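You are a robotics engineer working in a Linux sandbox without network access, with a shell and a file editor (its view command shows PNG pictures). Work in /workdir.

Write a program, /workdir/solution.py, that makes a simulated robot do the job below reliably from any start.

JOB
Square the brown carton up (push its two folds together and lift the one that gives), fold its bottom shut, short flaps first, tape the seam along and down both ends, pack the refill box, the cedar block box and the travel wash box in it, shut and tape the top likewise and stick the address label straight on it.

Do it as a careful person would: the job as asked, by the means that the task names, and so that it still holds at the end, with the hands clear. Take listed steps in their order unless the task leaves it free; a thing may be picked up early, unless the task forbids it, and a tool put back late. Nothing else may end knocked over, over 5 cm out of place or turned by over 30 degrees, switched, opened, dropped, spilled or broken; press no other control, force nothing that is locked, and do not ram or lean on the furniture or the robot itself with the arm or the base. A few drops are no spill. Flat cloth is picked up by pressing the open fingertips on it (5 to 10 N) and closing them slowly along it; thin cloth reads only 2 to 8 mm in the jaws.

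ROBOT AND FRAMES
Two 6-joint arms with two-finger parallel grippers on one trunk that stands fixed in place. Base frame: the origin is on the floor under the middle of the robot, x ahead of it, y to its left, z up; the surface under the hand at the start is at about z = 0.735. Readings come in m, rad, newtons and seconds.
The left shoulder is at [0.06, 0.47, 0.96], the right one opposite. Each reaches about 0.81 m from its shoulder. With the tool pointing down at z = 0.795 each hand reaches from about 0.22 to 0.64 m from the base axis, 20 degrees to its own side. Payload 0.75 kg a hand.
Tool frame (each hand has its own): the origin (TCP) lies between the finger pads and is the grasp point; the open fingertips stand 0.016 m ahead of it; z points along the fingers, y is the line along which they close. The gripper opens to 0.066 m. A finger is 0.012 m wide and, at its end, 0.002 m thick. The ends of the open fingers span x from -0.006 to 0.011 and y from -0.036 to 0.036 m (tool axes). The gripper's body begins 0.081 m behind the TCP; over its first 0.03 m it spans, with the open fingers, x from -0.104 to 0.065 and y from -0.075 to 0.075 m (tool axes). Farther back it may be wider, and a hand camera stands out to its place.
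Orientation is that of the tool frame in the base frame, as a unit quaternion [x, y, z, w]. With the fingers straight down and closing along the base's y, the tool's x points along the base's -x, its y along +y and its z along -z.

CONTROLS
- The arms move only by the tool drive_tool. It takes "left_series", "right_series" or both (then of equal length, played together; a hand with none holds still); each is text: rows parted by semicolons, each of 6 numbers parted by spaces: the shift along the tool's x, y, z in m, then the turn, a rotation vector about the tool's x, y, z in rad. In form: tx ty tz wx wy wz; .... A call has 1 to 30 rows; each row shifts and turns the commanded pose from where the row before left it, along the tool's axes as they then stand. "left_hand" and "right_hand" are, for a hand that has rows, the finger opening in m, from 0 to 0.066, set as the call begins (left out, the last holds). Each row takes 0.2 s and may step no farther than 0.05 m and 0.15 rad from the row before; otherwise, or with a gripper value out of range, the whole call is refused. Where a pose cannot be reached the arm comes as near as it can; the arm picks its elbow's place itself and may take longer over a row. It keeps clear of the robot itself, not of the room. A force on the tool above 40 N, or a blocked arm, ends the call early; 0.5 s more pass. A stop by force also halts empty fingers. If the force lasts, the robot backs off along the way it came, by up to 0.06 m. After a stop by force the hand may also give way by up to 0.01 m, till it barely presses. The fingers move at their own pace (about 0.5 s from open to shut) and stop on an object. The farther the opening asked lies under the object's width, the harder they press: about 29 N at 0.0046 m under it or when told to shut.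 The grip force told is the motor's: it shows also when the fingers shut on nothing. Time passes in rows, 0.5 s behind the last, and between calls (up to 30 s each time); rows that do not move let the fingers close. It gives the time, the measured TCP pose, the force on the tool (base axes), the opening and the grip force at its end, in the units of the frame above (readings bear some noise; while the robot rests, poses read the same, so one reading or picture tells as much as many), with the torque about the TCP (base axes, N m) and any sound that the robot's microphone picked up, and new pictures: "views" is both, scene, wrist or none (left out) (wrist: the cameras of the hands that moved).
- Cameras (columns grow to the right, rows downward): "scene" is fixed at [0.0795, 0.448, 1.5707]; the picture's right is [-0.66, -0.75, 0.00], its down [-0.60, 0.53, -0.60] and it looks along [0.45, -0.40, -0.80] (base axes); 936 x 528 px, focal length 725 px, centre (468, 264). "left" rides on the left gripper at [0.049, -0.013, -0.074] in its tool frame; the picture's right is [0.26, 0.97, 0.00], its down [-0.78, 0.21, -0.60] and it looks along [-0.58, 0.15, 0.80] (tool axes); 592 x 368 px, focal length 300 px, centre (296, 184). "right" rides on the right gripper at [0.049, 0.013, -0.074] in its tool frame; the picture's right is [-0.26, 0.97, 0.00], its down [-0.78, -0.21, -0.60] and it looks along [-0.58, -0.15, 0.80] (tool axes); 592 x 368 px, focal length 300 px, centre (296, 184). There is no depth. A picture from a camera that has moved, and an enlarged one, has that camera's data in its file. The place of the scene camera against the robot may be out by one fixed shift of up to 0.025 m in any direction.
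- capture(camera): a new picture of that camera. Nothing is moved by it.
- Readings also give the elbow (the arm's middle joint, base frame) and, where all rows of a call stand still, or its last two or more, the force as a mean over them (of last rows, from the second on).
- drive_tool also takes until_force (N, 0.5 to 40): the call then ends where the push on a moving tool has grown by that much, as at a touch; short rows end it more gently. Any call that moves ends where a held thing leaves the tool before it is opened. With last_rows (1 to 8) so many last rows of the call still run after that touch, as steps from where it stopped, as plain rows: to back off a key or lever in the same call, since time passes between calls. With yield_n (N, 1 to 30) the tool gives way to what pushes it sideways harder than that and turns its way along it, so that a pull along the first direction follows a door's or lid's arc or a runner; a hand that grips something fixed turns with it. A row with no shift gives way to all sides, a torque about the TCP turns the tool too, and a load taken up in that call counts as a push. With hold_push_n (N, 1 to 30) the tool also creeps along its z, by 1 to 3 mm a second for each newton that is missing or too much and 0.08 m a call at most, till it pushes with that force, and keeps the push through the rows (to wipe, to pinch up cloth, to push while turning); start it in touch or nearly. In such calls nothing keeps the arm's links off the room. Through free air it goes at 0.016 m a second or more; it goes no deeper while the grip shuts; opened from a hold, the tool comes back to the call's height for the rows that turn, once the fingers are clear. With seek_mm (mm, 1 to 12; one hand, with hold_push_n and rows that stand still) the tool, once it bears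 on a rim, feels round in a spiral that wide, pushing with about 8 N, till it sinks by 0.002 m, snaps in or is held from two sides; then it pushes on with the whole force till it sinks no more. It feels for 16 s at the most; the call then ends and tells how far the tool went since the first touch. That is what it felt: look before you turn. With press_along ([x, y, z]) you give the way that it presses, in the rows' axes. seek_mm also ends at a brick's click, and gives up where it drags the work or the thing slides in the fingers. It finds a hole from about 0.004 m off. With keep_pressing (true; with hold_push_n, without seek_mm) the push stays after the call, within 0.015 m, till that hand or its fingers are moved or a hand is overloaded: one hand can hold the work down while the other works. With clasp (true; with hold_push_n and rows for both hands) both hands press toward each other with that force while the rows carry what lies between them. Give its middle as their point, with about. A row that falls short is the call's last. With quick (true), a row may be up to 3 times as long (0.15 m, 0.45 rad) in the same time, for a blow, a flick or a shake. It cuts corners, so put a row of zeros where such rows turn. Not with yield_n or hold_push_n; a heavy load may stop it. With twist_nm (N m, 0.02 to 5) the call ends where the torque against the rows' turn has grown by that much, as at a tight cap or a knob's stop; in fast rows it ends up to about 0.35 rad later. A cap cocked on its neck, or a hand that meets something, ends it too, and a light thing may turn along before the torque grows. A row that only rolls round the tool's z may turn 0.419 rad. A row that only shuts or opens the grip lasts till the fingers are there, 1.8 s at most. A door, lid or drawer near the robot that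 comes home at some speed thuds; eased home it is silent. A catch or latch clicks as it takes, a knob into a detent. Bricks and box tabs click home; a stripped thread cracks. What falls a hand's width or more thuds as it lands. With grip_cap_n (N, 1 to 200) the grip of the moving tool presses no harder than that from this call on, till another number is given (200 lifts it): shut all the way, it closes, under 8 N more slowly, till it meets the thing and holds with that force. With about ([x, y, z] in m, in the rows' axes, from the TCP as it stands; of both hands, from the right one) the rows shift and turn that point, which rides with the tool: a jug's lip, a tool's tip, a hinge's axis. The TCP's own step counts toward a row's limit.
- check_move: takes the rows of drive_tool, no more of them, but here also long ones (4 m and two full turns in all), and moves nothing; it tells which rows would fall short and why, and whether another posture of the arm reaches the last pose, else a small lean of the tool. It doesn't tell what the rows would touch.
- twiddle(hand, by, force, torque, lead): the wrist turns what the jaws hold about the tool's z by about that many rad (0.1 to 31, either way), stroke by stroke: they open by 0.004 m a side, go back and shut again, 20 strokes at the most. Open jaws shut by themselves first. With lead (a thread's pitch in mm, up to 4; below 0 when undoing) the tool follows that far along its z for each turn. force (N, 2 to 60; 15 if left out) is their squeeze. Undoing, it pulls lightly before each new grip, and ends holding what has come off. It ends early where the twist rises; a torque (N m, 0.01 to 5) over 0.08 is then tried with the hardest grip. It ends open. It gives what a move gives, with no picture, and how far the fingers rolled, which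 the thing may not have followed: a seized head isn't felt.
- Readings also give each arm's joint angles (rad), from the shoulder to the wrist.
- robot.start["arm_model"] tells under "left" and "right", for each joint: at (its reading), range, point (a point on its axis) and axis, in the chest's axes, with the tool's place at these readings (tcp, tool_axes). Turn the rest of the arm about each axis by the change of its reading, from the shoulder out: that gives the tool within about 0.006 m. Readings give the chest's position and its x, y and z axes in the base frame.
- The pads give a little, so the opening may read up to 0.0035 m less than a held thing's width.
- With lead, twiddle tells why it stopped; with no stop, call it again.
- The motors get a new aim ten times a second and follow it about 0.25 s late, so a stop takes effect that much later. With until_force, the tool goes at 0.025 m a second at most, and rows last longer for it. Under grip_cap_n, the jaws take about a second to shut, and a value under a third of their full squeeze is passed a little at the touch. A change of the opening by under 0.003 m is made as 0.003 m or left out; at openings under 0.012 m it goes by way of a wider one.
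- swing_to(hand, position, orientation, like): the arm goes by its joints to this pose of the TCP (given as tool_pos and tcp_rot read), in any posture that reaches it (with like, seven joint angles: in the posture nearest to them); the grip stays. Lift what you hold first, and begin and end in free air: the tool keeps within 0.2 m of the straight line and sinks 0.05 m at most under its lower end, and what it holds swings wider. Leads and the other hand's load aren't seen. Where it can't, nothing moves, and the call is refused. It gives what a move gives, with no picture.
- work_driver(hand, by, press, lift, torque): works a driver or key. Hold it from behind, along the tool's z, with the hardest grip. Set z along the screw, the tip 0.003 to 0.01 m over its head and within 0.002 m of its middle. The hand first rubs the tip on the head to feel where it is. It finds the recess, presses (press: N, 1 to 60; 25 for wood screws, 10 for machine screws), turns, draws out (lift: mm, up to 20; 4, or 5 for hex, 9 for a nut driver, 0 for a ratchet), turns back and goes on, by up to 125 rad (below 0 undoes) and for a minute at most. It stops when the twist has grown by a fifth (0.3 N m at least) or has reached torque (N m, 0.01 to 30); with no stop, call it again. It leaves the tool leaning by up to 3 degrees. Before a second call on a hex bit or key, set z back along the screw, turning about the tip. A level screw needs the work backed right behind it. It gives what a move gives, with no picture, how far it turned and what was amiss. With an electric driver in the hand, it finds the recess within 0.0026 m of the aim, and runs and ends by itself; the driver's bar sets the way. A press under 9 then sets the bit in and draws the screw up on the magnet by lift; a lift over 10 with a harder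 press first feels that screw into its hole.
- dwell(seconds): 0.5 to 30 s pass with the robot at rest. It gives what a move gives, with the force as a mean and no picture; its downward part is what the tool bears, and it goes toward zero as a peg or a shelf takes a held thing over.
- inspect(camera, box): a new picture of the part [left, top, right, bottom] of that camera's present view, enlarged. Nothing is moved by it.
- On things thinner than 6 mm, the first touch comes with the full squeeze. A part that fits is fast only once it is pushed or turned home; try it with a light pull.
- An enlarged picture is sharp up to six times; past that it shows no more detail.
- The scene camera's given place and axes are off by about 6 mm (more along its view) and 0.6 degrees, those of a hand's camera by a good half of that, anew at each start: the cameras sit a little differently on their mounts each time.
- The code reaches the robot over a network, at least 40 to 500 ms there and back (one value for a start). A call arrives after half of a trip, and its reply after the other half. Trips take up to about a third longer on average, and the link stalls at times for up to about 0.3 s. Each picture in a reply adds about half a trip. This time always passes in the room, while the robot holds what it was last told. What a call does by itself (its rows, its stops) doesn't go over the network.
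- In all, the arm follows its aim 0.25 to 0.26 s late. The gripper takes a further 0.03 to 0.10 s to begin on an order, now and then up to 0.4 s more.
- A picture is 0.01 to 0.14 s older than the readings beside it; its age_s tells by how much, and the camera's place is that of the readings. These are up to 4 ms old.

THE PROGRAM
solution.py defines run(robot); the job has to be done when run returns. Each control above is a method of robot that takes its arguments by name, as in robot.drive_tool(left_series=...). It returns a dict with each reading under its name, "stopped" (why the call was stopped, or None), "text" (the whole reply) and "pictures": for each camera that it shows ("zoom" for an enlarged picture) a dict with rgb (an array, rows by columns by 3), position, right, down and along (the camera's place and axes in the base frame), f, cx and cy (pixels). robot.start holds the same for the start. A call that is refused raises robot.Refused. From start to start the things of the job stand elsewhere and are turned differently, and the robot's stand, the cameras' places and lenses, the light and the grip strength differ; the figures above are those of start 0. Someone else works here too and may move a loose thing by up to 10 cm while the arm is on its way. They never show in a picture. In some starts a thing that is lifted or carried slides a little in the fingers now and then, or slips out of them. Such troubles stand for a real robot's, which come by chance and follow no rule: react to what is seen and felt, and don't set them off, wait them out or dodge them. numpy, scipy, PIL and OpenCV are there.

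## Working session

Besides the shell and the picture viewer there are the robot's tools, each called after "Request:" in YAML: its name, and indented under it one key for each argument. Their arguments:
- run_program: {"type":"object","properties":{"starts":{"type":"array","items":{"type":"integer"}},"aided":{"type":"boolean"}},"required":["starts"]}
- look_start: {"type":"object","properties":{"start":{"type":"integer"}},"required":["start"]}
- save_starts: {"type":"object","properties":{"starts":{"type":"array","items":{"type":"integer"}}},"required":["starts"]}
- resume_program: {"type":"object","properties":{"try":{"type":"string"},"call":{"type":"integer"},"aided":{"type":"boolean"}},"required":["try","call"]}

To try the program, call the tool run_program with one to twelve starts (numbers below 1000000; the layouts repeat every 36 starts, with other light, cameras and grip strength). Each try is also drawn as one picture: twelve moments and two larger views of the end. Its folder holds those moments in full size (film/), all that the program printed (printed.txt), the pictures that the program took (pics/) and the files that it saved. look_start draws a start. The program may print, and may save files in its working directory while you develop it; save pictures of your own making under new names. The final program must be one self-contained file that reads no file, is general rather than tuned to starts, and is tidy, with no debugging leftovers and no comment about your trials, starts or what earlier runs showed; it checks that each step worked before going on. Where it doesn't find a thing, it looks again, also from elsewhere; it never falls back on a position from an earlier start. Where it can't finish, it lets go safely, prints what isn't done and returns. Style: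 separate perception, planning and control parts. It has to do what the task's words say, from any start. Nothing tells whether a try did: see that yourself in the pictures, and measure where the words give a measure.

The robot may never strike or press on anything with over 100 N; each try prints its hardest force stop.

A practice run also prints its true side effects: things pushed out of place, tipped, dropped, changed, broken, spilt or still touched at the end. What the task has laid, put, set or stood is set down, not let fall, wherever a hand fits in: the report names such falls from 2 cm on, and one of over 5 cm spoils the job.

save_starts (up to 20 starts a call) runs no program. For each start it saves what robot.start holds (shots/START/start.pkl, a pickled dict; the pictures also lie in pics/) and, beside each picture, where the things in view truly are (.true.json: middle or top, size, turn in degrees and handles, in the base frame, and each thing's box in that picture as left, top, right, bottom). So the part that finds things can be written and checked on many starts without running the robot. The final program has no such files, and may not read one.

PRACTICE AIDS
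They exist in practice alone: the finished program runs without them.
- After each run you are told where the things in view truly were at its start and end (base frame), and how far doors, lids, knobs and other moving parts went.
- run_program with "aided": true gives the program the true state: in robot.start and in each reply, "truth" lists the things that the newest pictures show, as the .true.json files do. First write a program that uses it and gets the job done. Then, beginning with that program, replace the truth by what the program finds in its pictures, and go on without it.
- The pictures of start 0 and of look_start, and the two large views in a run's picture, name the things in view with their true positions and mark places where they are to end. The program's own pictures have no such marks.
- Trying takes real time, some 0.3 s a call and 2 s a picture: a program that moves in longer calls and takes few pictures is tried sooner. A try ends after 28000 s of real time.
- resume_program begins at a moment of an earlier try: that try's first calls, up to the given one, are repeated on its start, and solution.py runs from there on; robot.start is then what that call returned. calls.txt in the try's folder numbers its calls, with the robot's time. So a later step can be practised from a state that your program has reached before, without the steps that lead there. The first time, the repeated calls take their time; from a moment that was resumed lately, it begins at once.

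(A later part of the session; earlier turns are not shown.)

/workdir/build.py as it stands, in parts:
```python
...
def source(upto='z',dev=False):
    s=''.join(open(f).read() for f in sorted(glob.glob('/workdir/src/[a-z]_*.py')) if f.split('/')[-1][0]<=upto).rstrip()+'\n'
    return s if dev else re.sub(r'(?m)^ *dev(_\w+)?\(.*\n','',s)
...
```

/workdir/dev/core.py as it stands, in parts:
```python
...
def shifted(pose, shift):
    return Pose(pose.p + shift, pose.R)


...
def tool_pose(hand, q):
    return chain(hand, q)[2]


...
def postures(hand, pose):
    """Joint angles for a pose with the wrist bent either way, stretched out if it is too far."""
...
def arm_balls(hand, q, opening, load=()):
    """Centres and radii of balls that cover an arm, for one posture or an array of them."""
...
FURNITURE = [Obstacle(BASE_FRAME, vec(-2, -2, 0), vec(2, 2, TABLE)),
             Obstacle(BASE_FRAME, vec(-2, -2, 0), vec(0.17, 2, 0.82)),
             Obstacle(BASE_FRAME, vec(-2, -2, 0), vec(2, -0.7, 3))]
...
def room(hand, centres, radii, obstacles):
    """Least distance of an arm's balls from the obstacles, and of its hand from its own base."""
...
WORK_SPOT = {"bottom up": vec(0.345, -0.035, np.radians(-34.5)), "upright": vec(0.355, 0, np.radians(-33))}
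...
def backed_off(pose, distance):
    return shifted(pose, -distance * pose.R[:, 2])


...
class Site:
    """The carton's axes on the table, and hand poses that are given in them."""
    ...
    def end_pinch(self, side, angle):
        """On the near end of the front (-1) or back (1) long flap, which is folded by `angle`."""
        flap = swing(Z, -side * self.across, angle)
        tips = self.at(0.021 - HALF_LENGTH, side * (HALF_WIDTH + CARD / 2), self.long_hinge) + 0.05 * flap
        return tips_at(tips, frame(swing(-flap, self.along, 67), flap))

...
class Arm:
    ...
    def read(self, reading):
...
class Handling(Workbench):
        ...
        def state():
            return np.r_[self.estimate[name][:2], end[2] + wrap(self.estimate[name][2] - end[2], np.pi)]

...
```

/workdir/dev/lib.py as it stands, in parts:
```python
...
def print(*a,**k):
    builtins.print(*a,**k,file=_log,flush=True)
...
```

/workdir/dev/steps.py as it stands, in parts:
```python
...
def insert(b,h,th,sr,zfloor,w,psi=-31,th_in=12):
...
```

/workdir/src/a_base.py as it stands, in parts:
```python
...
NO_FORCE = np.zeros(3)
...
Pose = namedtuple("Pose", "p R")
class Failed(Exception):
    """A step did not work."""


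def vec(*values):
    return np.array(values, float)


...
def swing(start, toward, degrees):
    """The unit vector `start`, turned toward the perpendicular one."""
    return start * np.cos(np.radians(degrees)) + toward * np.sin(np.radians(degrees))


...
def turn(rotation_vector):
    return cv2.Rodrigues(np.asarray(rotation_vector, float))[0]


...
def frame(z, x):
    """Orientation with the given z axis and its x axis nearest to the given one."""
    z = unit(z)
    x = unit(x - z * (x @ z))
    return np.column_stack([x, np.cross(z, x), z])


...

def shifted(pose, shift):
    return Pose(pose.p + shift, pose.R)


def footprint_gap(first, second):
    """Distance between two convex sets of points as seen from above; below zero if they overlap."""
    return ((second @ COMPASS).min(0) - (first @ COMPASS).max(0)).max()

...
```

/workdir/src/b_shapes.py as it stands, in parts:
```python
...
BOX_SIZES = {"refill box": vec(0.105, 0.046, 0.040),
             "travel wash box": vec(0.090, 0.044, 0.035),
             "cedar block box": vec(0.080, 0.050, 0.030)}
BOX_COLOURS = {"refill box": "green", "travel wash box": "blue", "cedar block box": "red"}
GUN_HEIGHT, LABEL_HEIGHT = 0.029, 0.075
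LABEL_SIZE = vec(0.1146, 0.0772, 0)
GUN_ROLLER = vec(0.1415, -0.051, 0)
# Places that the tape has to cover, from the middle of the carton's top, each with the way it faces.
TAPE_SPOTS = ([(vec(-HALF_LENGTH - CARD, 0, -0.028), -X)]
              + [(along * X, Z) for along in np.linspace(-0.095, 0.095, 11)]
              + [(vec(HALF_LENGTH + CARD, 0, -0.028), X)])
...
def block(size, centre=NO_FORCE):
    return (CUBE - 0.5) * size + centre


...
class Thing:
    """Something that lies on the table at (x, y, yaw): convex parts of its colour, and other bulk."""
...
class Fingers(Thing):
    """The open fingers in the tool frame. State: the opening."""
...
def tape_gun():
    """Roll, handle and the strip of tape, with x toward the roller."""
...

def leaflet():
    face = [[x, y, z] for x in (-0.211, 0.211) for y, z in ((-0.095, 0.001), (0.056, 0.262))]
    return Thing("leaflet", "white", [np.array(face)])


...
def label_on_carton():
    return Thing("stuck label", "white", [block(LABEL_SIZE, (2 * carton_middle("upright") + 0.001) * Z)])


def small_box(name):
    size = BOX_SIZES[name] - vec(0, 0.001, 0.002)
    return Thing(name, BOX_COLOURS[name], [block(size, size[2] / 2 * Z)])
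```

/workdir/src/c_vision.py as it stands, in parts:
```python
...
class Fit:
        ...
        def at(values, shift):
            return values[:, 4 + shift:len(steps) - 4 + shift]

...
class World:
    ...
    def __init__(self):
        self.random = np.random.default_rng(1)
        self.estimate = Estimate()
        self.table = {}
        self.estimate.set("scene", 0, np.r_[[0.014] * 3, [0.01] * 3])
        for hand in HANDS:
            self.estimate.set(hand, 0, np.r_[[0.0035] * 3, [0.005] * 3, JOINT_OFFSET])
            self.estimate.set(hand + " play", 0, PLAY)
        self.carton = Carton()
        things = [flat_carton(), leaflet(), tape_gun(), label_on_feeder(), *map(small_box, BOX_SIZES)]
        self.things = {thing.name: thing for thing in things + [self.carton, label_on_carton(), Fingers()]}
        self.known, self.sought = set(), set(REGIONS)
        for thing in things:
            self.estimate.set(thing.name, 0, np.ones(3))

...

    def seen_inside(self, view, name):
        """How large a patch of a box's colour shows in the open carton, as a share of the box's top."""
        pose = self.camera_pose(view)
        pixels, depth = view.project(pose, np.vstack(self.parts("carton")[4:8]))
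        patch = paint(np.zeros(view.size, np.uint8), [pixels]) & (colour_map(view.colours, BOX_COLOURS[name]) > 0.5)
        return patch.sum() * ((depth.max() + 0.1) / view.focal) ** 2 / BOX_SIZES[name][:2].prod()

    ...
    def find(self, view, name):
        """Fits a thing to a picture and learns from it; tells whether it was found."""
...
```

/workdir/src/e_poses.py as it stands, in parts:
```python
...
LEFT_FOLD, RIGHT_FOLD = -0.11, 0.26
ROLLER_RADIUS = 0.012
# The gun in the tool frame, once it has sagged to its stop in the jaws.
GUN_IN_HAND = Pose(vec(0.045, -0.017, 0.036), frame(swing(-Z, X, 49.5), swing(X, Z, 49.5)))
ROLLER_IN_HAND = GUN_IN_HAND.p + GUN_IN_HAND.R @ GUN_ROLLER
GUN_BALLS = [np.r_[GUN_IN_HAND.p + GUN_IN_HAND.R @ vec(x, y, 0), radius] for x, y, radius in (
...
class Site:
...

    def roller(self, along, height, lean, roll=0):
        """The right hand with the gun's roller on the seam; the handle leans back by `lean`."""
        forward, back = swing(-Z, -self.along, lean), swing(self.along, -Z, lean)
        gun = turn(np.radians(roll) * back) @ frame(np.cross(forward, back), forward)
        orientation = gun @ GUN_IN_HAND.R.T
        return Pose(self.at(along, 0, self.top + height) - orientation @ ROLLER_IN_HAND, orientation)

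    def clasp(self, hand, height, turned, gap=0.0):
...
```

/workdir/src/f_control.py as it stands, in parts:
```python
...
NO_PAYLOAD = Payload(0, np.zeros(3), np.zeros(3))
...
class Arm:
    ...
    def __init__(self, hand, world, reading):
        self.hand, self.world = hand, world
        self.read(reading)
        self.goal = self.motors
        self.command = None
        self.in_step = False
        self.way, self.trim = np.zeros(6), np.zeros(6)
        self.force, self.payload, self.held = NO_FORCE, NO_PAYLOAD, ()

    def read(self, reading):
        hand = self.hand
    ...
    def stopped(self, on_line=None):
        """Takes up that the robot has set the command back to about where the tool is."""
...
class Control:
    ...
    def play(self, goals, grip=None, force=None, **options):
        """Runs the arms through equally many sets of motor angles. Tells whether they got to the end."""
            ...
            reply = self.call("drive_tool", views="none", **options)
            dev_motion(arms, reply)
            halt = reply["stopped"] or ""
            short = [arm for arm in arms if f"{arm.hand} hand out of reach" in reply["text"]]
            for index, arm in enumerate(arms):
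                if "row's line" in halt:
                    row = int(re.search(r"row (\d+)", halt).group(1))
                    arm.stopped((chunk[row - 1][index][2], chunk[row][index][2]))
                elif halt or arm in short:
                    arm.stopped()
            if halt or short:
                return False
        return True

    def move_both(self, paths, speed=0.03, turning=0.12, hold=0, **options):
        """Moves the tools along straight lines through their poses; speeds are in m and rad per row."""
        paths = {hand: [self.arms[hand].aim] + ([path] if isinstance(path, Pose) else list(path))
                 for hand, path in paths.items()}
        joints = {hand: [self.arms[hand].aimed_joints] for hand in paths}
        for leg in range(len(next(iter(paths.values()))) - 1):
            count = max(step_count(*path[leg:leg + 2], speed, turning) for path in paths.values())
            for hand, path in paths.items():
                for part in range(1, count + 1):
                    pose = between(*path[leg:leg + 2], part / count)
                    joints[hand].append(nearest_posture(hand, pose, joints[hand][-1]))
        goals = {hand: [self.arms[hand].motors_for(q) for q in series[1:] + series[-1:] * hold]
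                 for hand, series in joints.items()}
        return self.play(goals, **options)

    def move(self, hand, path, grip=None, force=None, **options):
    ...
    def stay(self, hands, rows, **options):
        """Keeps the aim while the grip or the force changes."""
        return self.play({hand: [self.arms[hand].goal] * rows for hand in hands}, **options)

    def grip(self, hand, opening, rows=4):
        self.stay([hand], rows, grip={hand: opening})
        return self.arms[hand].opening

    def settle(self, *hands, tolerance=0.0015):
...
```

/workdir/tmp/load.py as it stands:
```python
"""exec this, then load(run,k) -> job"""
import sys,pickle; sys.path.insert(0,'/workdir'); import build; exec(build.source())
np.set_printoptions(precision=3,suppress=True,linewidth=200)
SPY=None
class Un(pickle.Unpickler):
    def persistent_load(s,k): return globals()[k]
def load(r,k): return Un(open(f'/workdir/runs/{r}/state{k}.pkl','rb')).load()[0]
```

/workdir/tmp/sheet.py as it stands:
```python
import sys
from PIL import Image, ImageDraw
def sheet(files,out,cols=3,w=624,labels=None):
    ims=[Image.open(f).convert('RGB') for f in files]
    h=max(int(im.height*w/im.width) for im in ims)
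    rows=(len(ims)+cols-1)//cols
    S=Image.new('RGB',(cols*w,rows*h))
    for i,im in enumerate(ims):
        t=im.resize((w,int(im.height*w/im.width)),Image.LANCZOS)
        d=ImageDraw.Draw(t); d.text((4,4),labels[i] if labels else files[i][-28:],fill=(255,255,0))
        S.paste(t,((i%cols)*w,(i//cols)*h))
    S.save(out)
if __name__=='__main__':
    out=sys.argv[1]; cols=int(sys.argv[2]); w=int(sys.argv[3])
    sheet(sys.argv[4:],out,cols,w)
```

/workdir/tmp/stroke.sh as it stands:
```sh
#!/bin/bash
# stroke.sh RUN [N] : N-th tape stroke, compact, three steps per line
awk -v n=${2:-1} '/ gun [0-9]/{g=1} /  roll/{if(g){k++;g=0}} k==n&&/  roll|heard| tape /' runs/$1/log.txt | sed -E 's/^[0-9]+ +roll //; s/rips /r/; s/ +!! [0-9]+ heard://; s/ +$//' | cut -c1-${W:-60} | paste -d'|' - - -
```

View /workdir/tmp/s1.png

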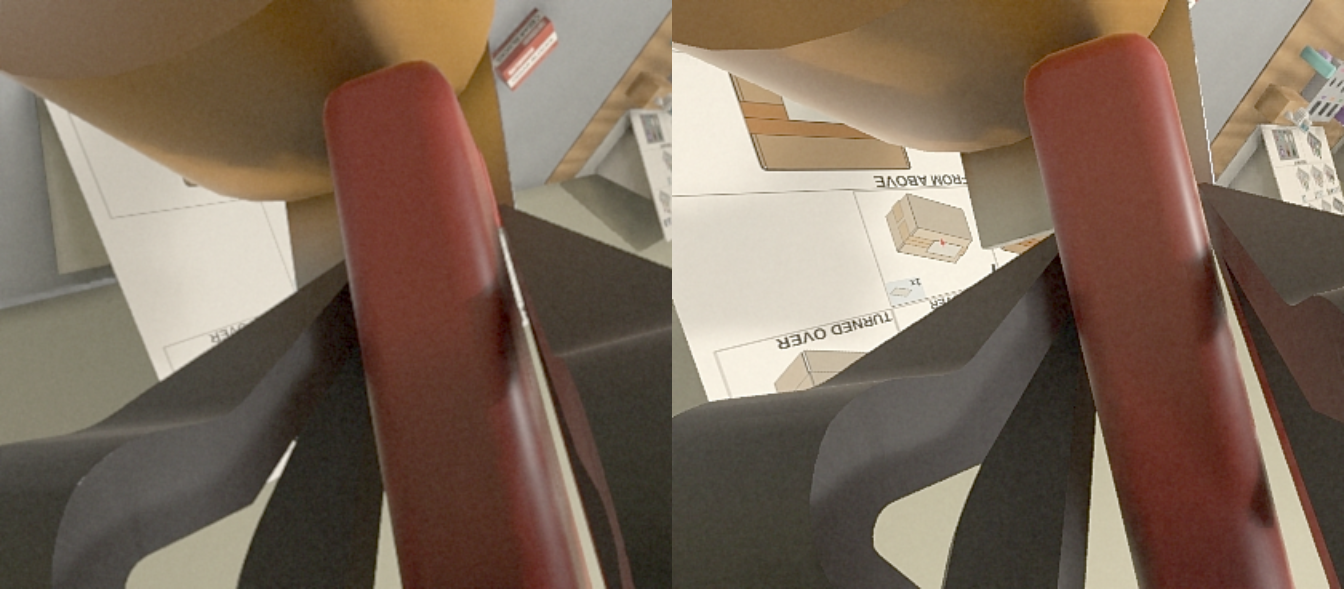

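```bash
cd /workdir && sed -n '/=== 8 /,$p' runs/086_start30/log.txt | cut -c1-150 | sed 's/bbf=90 //; s/fbf=90 //; s/lbf=90 //; s/rbf=90 //' | grep -v ' short ' | tail -48; f=$(ls runs/086_start30/fits/* | tail -9); python3 tmp/sheet.py tmp/s1.png 3 520 $f
```

```text
=== 8 pack the three boxes done: call 641 t 1110 cpu 3
644   see l car?*** 0.03
647   see l car 0.77(1 -1 0) [92  0  0  0  0]
650   see l car?*** 0.03
655   see r car 0.98(2 -2 0) [92  0  0  0  0]
671   see l car 0.82(0 2 1) [93  0 60  0 60]
672   see r car 0.98(2 -2 -0) [93  0 60  0 60]
677 astride [1.9 -0.4 3.7] [-0.6 3.2 6.6] C[0.311, -0.073, 0.802] y145 t90 ftf=-1 ltf=127 lw=88 rtf=126
   STOP 678 stopped in row 3 (right hand): the held thing left the tool; the commanded pose is now the
680 squeeze 16.8 4.1 17.2 2.3 C[0.312, -0.073, 0.802] y144 t90 ftf=-1 ltf=158 lw=88 rtf=158
683 creased C[0.312, -0.074, 0.802] y144 t90 ftf=-1 ltf=90 lw=88 rtf=93
689   see l car 0.97(1 -1 -0) [92  0 91  0 91]
692   see l car 0.90(2 1 -0) [93  0 91  0 91]
700 centre [-1.3 9.1 55.2] 2.6 [-0.6 0.5 -2.1] 
705   see l car 0.95(2 -0 -1) [92  0 91  0 91]
708   see r car 0.80(3 -0 -1) [92  0 91  0 91]
714   see l car 0.95(1 -1 -1) [92 -1 91  0 91]
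718 end pinch -1 2.6 [0.6 -1.5 -0.5] 
722 crease 74 2.6 [0.6 -1.3 -1.5] [-1.1 -0.8 -0.7] C[0.316, -0.071, 0.802] y148 t90 ftf=74 ltf=90 lw=88 rtf=93
725 let go C[0.316, -0.071, 0.802] y148 t90 ftf=74 ltf=90 lw=88 rtf=93
727 flat [28.8 -21.0 -1.7] C[0.316, -0.071, 0.802] y148 t90 ftf=90 ltf=90 lw=88 rtf=93
730 rest C[0.313, -0.072, 0.802] y147 t90 ftf=51 ltf=90 lw=88 rtf=93
733   see r car 0.97(1 1 -0) [93 54 91  0 91]
740   see l car 0.96(3 -1 0) [93 51 91  0 91]
743 end pinch 1 2.6 [0.4 0.5 -7.3] 
749 crease 66 2.7 [2.9 1.5 -1.6] [1.7 -1.4 1.3] C[0.313, -0.077, 0.803] y148 t90 btf=64 ftf=51 ltf=90 lw=88 rtf=93
752 let go C[0.313, -0.077, 0.802] y148 t90 btf=66 ftf=51 ltf=90 lw=88 rtf=93
754 flat [31.6 23.1 15.9] C[0.313, -0.077, 0.802] y147 t90 btf=71 ftf=51 ltf=90 lw=88 rtf=93
757 rest C[0.312, -0.078, 0.802] y147 t90 btf=58 ftf=51 ltf=90 lw=88 rtf=93
760   see r car 0.97(3 -0 -0) [93 54 91 54 91]
765   see l car 0.99(2 -0 -1) [92 49 91 41 91]
772   seam [-300.7 -56.5 -44.0 -33.9 32.9 49.9] [0.54 51.8 -45.3] 
773 held [-13.6 -0.6 2.9] True C[0.311, -0.053, 0.802] y138 t90 btf=54 ftf=80 ltf=90 lw=88 rtf=92
776   see r car? 0.81
777   see s car* 0.70(-1 3 -1) [93 89 91 89 91]
780   see r none ['carton']
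781   see s car 0.73(-1 3 -1) [93 89 91 89 91]
784   see r none ['carton']
785   see s car 0.70(-1 2 -1) [93 88 91 89 91]
788   see r none ['carton']
789   see s car 0.73(-1 3 -1) [93 84 91 89 91]
792   see r none ['carton']
793   see s car 0.73(-1 3 -1) [93 83 91 89 91]
796   see r none ['carton']
FAILED 10 fold the top's long flaps Failed('the carton is not to be found') 
```

View /workdir/tmp/s1.png

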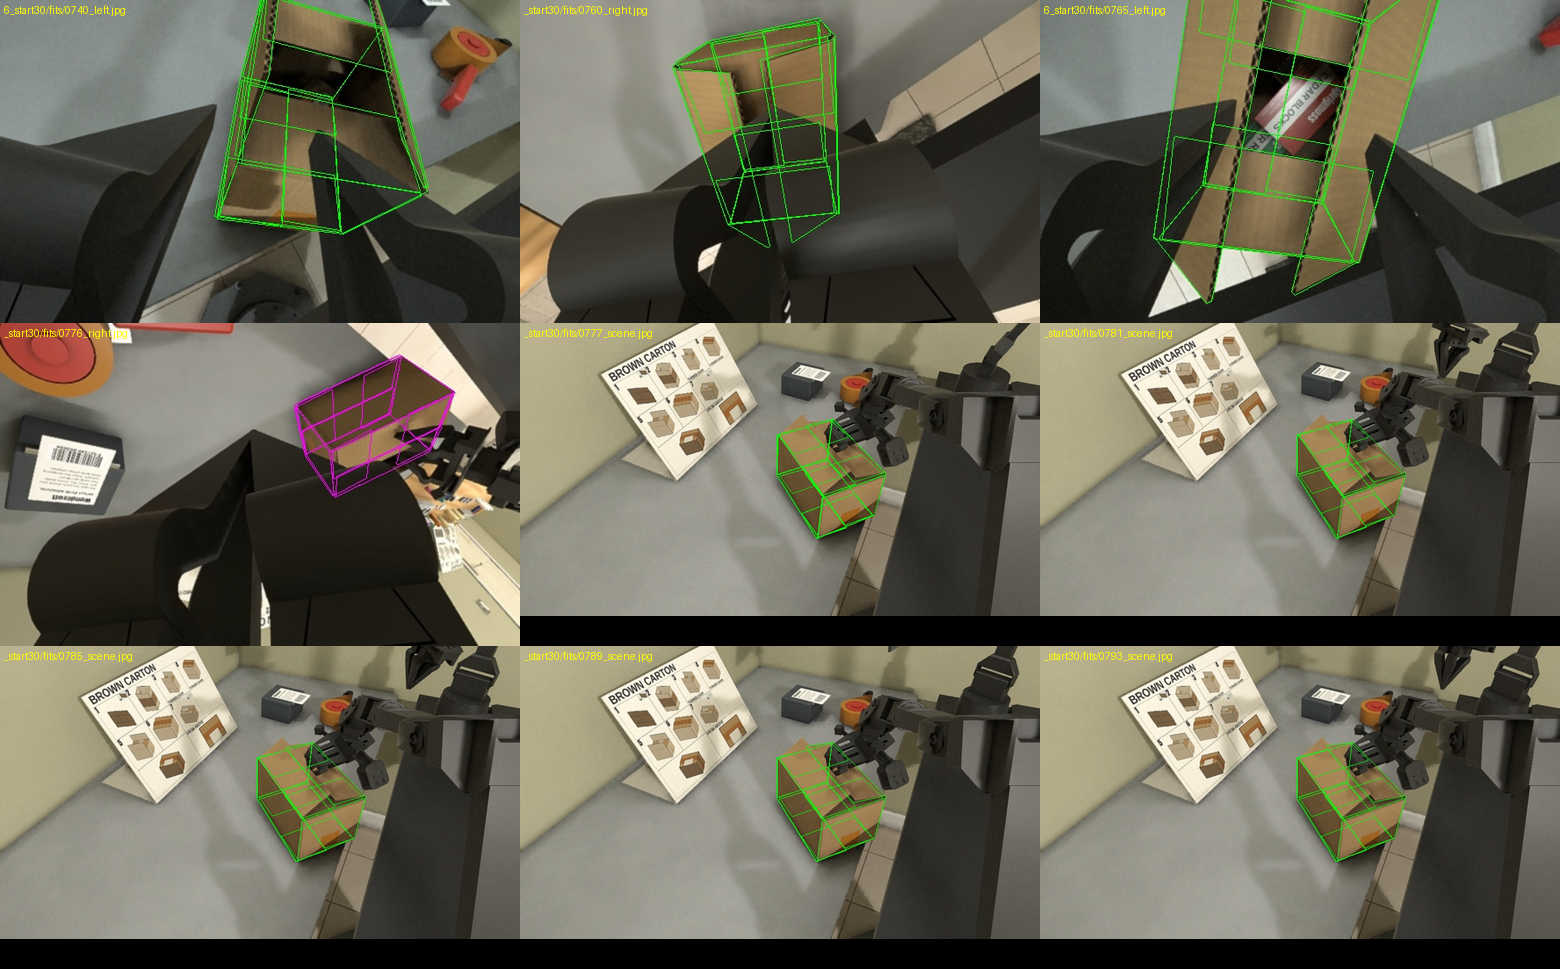

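```bash
cd /workdir && cat > tmp/mot.py <<'E'
"""mot.py RUN LO HI [hand]"""
import pickle,numpy as np,sys
sys.path.insert(0,'/workdir/dev'); import core
np.set_printoptions(precision=3,suppress=True,linewidth=200)
for m in pickle.load(open(f'/workdir/runs/{sys.argv[1]}/motion.pkl','rb')):
    if int(sys.argv[2])<=m[0]<=int(sys.argv[3]) and m[1][0] in (sys.argv[4:] or ['lr'])[0]:
        g,t=core.tool_pose(m[1],m[2]),core.tool_pose(m[1],m[6])
        print(m[0],m[1][0],'goal',g.p,'err',(1000*(t.p-g.p)).round().astype(int),'dq',(1000*(m[6]-m[2])).round().astype(int),'ff',m[5].round(),'felt',m[8].round(),'STOP'*m[9])
E
python3 tmp/mot.py 086_start30 723 727 r;  python3 tmp/mot.py 086_start30 744 771; ls runs/086_start30/pics | tail -42 | grep png | tr '\n' ' '
```

```text
726 r goal [ 0.368 -0.04   0.887] err [-2  0 -2] dq [  2  -4  14   2 -13  -5] ff [ -0.  -0. -11.] felt [ 3.  2. 11.] 
744 l goal [0.291 0.086 0.891] err [ 3  2 -1] dq [-9 -2 -2  8 -6 13] ff [0. 0. 0.] felt [0. 5. 6.] 
745 r goal [ 0.392 -0.007  0.929] err [-2 -2  5] dq [ -1 -25  28   5 -12  -5] ff [0. 0. 0.] felt [-0.  1.  2.] 
746 r goal [ 0.392 -0.007  0.929] err [ 0 -2 -5] dq [-2  5  8  1 -4 -4] ff [0. 0. 0.] felt [-4. -7. -1.] 
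747 r goal [ 0.392 -0.007  0.929] err [ 1 -1 -3] dq [-1  3  4 -7 -4  9] ff [0. 0. 0.] felt [ 0.  1. -2.] 
748 r goal [ 0.392 -0.007  0.909] err [ 1 -2  1] dq [-1 -2 -1 -5  8 10] ff [-1. -1. -4.] felt [ 1.  2. 10.] 
750 l goal [0.291 0.086 0.891] err [ 3  1 -1] dq [-7  5 -7  7  0 -1] ff [0. 0. 0.] felt [1. 3. 6.] 
751 l goal [0.233 0.097 0.9  ] err [ 62 -10 -11] dq [-172   54  -60 -137  -83    3] ff [0. 0. 0.] felt [3. 2. 4.] 
753 r goal [ 0.389 -0.011  0.887] err [ 3  1 16] dq [ -1 -27  -1  -4  -4   5] ff [ -0.  -0. -11.] felt [-1. -0. 12.] 
755 r goal [ 0.395 -0.002  0.921] err [3 0 0] dq [ -3  10 -17  -6   7  11] ff [0. 0. 0.] felt [-5. -6. -1.] 
756 r goal [ 0.391 -0.008  1.005] err [ 3  0 -8] dq [ -2   7  13  -6 -17   8] ff [0. 0. 0.] felt [-1.  0. -1.] 
758 r goal [ 0.424 -0.103  1.051] err [ 0  1 -1] dq [ 2  5 -6 -2  4  2] ff [0. 0. 0.] felt [-0.  1. -2.] 
759 r goal [ 0.424 -0.103  1.051] err [0 1 0] dq [  1   7 -11  -2   7   1] ff [0. 0. 0.] felt [ 1.  1. -2.] 
761 r goal [ 0.258 -0.549  1.101] err [0 1 2] dq [ 4 -5 -2  0 -1  1] ff [0. 0. 0.] felt [ 3. -0.  3.] 
763 l goal [0.34  0.002 0.965] err [ 0  1 -4] dq [ 2  6  2 -5  3  5] ff [0. 0. 0.] felt [-4.  6. -1.] 
764 l goal [0.34  0.002 0.965] err [ 0 -1 -4] dq [ 2  8  0 -2 -4  5] ff [0. 0. 0.] felt [-2.  4. -1.] 
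766 l goal [ 0.34  -0.002  0.965] err [ 2  2 -3] dq [ -5   0  11   2 -11  -8] ff [0. 0. 0.] felt [-3.  6.  0.] 
767 l goal [ 0.34  -0.002  0.965] err [-1 -1  0] dq [ 1  4 -6  4  4 -5] ff [0. 0. 0.] felt [-3.  6. -2.] 
768 l goal [ 0.341 -0.002  0.925] err [-4 -6  5] dq [ 11  -2 -11   0  -2   3] ff [0. 0. 0.] felt [ 0. -2.  5.] 
769 l goal [ 0.341 -0.002  0.925] err [-5 -4  1] dq [11 -1  0 -2 -6 -1] ff [0. 0. 0.] felt [-1. -3.  4.] 
770 l goal [ 0.341 -0.002  0.925] err [-4  1 -1] dq [ 6  0  2 -1 12  0] ff [0. 0. 0.] felt [-3.  0.  4.] 
771 l goal [ 0.341 -0.001  0.886] err [-3  1  2] dq [ 6 -9  9 -6  6  7] ff [ -0.  -0. -20.] felt [-1. -7. 29.] 
782_right.png 789_left.png 798_scene.png 801_scene.png 803_scene.png 806_scene.png 809_right.png 814_left.png 821_left.png 822_scene.png 825_right.png 826_scene.png 829_right.png 830_scene.png 833_right.png 834_scene.png 837_right.png 838_scene.png 841_right.png 842_scene.png 845_right.png 
```

```bash
cd /workdir && grep -hE '!!|STOP' runs/086_start*/log.txt | grep -v heard | cut -c1-200; python3 - <<'E'
exec(open('/workdir/tmp/load.py').read())
s=Site(WORK_SPOT['upright'],'upright')
for side in(-1,1):
  for a in (0,50,58,66,74):
    o=[]
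    for back,up in ((0,0),(0.03,0),(0.06,0),(0.03,0.01),(0.06,0.03)):
        p=shifted(backed_off(s.end_pinch(side,a),back),up*Z); q=postures('left',p)[0]
        o.append(round(1000*room('left',*arm_balls('left',q,0.014),FURNITURE)))
    print(side,a,o,s.end_pinch(side,a).R[:,2],q)
E
```

```text
   STOP 140 stopped in row 7 (left hand): the arm was blocked; the commanded pose is now the measured 
   !! 231 left hand out of reach, approached as far as the arm can: row 23 (row 23: the arm would meet the robot's body; short by 0.02 m and 0.087 rad)
   STOP 190 stopped in row 4 (right hand): the held thing left the tool; the commanded pose is now the
   STOP 282 stopped in row 8 (right hand): the held thing left the tool; the commanded pose is now the
   STOP 176 stopped in row 5 (left hand): the held thing left the tool; the commanded pose is now the 
   STOP 200 stopped in row 2 (left hand): the held thing left the tool; the commanded pose is now the 
   STOP 678 stopped in row 3 (right hand): the held thing left the tool; the commanded pose is now the
   !! 724 left hand out of reach, approached as far as the arm can: row 3 (row 3: the arm would meet the robot's body; short by 0.019 m and 0.0 rad)
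   !! 751 left hand out of reach, approached as far as the arm can: row 1 (row 1: the arm would meet the robot's body; short by 0.02 m and 0.0 rad)
-1 0 [43, 54, 66, 64, 96] [ 0.772 -0.501 -0.391] [ 1.669  0.188  2.056 -1.52   0.959 -1.013]
-1 50 [34, 41, 49, 51, 79] [ 0.609 -0.752 -0.251] [ 1.443  0.092  2.482 -2.404  0.857  0.53 ]
-1 58 [31, 36, 37, 45, 67] [ 0.592 -0.779 -0.207] [ 1.408  0.139  2.525 -2.545  0.95   0.781]
-1 66 [27, 21, 19, 30, 49] [ 0.578 -0.801 -0.159] [ 1.378  0.205  2.556 -2.651  1.069  1.003]
-1 74 [20, 7, 1, 14, 30] [ 0.567 -0.816 -0.108] [ 1.354  0.288  2.572 -2.724  1.204  1.199]
1 0 [45, 54, 66, 64, 96] [ 0.772 -0.501 -0.391] [ 1.35  -0.165  2.507 -1.841  0.731 -0.849]
1 50 [34, 41, 49, 51, 79] [ 0.935 -0.25  -0.251] [ 1.623  0.257  2.211 -1.572  1.243 -1.613]
1 58 [25, 31, 37, 41, 67] [ 0.952 -0.223 -0.207] [ 1.642  0.333  2.174 -1.573  1.309 -1.7  ]
1 66 [9, 14, 18, 24, 48] [ 0.966 -0.202 -0.159] [ 1.657  0.407  2.141 -1.58   1.372 -1.784]
1 74 [-6, -3, 0, 7, 30] [ 0.977 -0.186 -0.108] [ 1.667  0.481  2.112 -1.593  1.431 -1.864]
```

```bash
cd /workdir
python3 - <<'E'
import re
def sub(f,a,b,n=1):
    p='/workdir/src/'+f; s=open(p).read(); assert s.count(a)>=1,(f,a); 
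    if n==1: assert s.count(a)==1,(f,a,s.count(a))
    open(p,'w').write(s.replace(a,b))
open('/workdir/tmp/ed.py','w').write('''
def sub(f,a,b,n=1):
    p='/workdir/src/'+f; s=open(p).read(); assert s.count(a)>=1,(f,a)
    if n==1: assert s.count(a)==1,(f,a,s.count(a))
    open(p,'w').write(s.replace(a,b))
def swap(f,start,end,new):
    """replaces from the text `start` up to (not including) the text `end`"""
    p='/workdir/src/'+f; s=open(p).read(); assert s.count(start)==1,(f,start,s.count(start)); i=s.index(start)
    j=len(s) if end is None else s.index(end,i+len(start))
    open(p,'w').write(s[:i]+new+s[j:])
''')
exec(open('/workdir/tmp/ed.py').read())
sub('a_base.py','''    """A step did not work."""
''','''    """A step did not work."""


class Slipped(Failed):
    """What a hand carried is no longer in it."""
''')
sub('a_base.py','''def shifted(pose, shift):
    return Pose(pose.p + shift, pose.R)
''','''def shifted(pose, shift):
    return Pose(pose.p + shift, pose.R)


def compose(outer, inner):
    return Pose(outer.p + outer.R @ inner.p, outer.R @ inner.R)
''')
sub('b_shapes.py','''GUN_ROLLER = vec(0.1415, -0.051, 0)
''','''GUN_ROLLER = vec(0.1415, -0.051, 0)
# The gun in the tool frame, once it has sagged to its stop in the jaws.
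GUN_IN_HAND = Pose(vec(0.045, -0.017, 0.036), frame(swing(-Z, X, 49.5), swing(X, Z, 49.5)))
''')
sub('e_poses.py','''# The gun in the tool frame, once it has sagged to its stop in the jaws.
GUN_IN_HAND = Pose(vec(0.045, -0.017, 0.036), frame(swing(-Z, X, 49.5), swing(X, Z, 49.5)))
''','')
sub('e_poses.py','ROLLER_RADIUS = 0.012\n','')
sub('b_shapes.py','''def leaflet():''','''class HeldGun(Thing):
    """The gun in a hand that stands still. State: how it is shifted and turned in the jaws, in its own axes."""

    SPREAD = vec(0.005, 0.002, 0.004, 0.025, 0.1, 0.035)

    def __init__(self):
        super().__init__("held gun", "gun", [part - GUN_HEIGHT * Z for part in tape_gun().local])
        self.hand = None

    def in_hand(self, state):
        axes = GUN_IN_HAND.R
        return compose(Pose(axes @ state[:3], turn(axes @ state[3:])), GUN_IN_HAND)

    def pose(self, state):
        return compose(self.hand, self.in_hand(state))


def leaflet():''')
sub('b_shapes.py','''def small_box(name):
    size = BOX_SIZES[name] - vec(0, 0.001, 0.002)
    return Thing(name, BOX_COLOURS[name], [block(size, size[2] / 2 * Z)])
''','''class Box(Thing):
    """One of the small boxes, lying flat or on its side."""

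    def __init__(self, name, on_side=False):
        self.size = BOX_SIZES[name][[0, 2, 1] if on_side else [0, 1, 2]]
        seen = self.size - vec(0, 0.001, 0.002)
        super().__init__(name, BOX_COLOURS[name], [block(seen, seen[2] / 2 * Z)])
''')
sub('c_vision.py','*map(small_box, BOX_SIZES)]','*map(Box, BOX_SIZES)]')
sub('c_vision.py','things + [self.carton, label_on_carton(), Fingers()]}','things + [self.carton, label_on_carton(), Fingers(), HeldGun()]}')
sub('c_vision.py','''    def seen_inside(self, view, name):''','''    def find_held_gun(self, view, hand):
        """Learns from a picture how the gun sits in a hand that has the given pose."""
        self.things["held gun"].hand = hand
        found = self.find(view, "held gun")
        self.known.discard("held gun")
        return found

    def seen_inside(self, view, name):''')
sub('e_poses.py','''    def roller(self, along, height, lean, roll=0):
        """The right hand with the gun's roller on the seam; the handle leans back by `lean`."""
        forward, back = swing(-Z, -self.along, lean), swing(self.along, -Z, lean)
        gun = turn(np.radians(roll) * back) @ frame(np.cross(forward, back), forward)
        orientation = gun @ GUN_IN_HAND.R.T
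        return Pose(self.at(along, 0, self.top + height) - orientation @ ROLLER_IN_HAND, orientation)
''','''    def roller(self, gun, along, height, lean, roll=0):
        """The hand that holds the gun, with the roller over the seam; the handle leans back by `lean`."""
        forward, back = swing(-Z, -self.along, lean), swing(self.along, -Z, lean)
        orientation = turn(np.radians(roll) * back) @ frame(np.cross(forward, back), forward) @ gun.R.T
        return Pose(self.at(along, 0, self.top + height) - orientation @ (gun.p + gun.R @ GUN_ROLLER), orientation)
''')
# control
sub('f_control.py','''        self.force, self.payload, self.held = NO_FORCE, NO_PAYLOAD, ()

''','''        self.force = NO_FORCE
        self.carry(None)

    def carry(self, name, balls=(), payload=NO_PAYLOAD):
        """Takes up what the hand holds, and the balls that cover it."""
        self.cargo, self.held, self.payload = name, balls, payload

''')
sub('f_control.py','''                elif halt or arm in short:
                    arm.stopped()
            if halt or short:
''','''                elif halt or arm in short:
                    arm.stopped()
            for arm in arms:
                if arm.cargo and ("left the tool" in halt or arm.cargo != "label" and arm.opening < 0.012):
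                    raise Slipped(f"the {arm.cargo} slipped out of the hand")
            if halt or short:
''')
sub('f_control.py','''        return self.play(goals, **options)
''','''        arrived = self.play(goals, **options)
        for hand, path in paths.items():
            if not arrived and np.linalg.norm(self.arms[hand].pose.p - path[-1].p) > 0.03:
                raise Failed(f"the {hand} hand was stopped on its way")
        return arrived
''')
sub('f_control.py','''    def grip(self, hand, opening, rows=4):
        self.stay([hand], rows, grip={hand: opening})
        return self.arms[hand].opening
''','''    def grip(self, hand, opening, rows=4, most=200):
        """Opens or shuts the fingers, which press with `most` newtons at the most from then on."""
        self.stay([hand], rows, grip={hand: opening}, grip_cap_n=most)
''')
E
```

```text
(no output)
```

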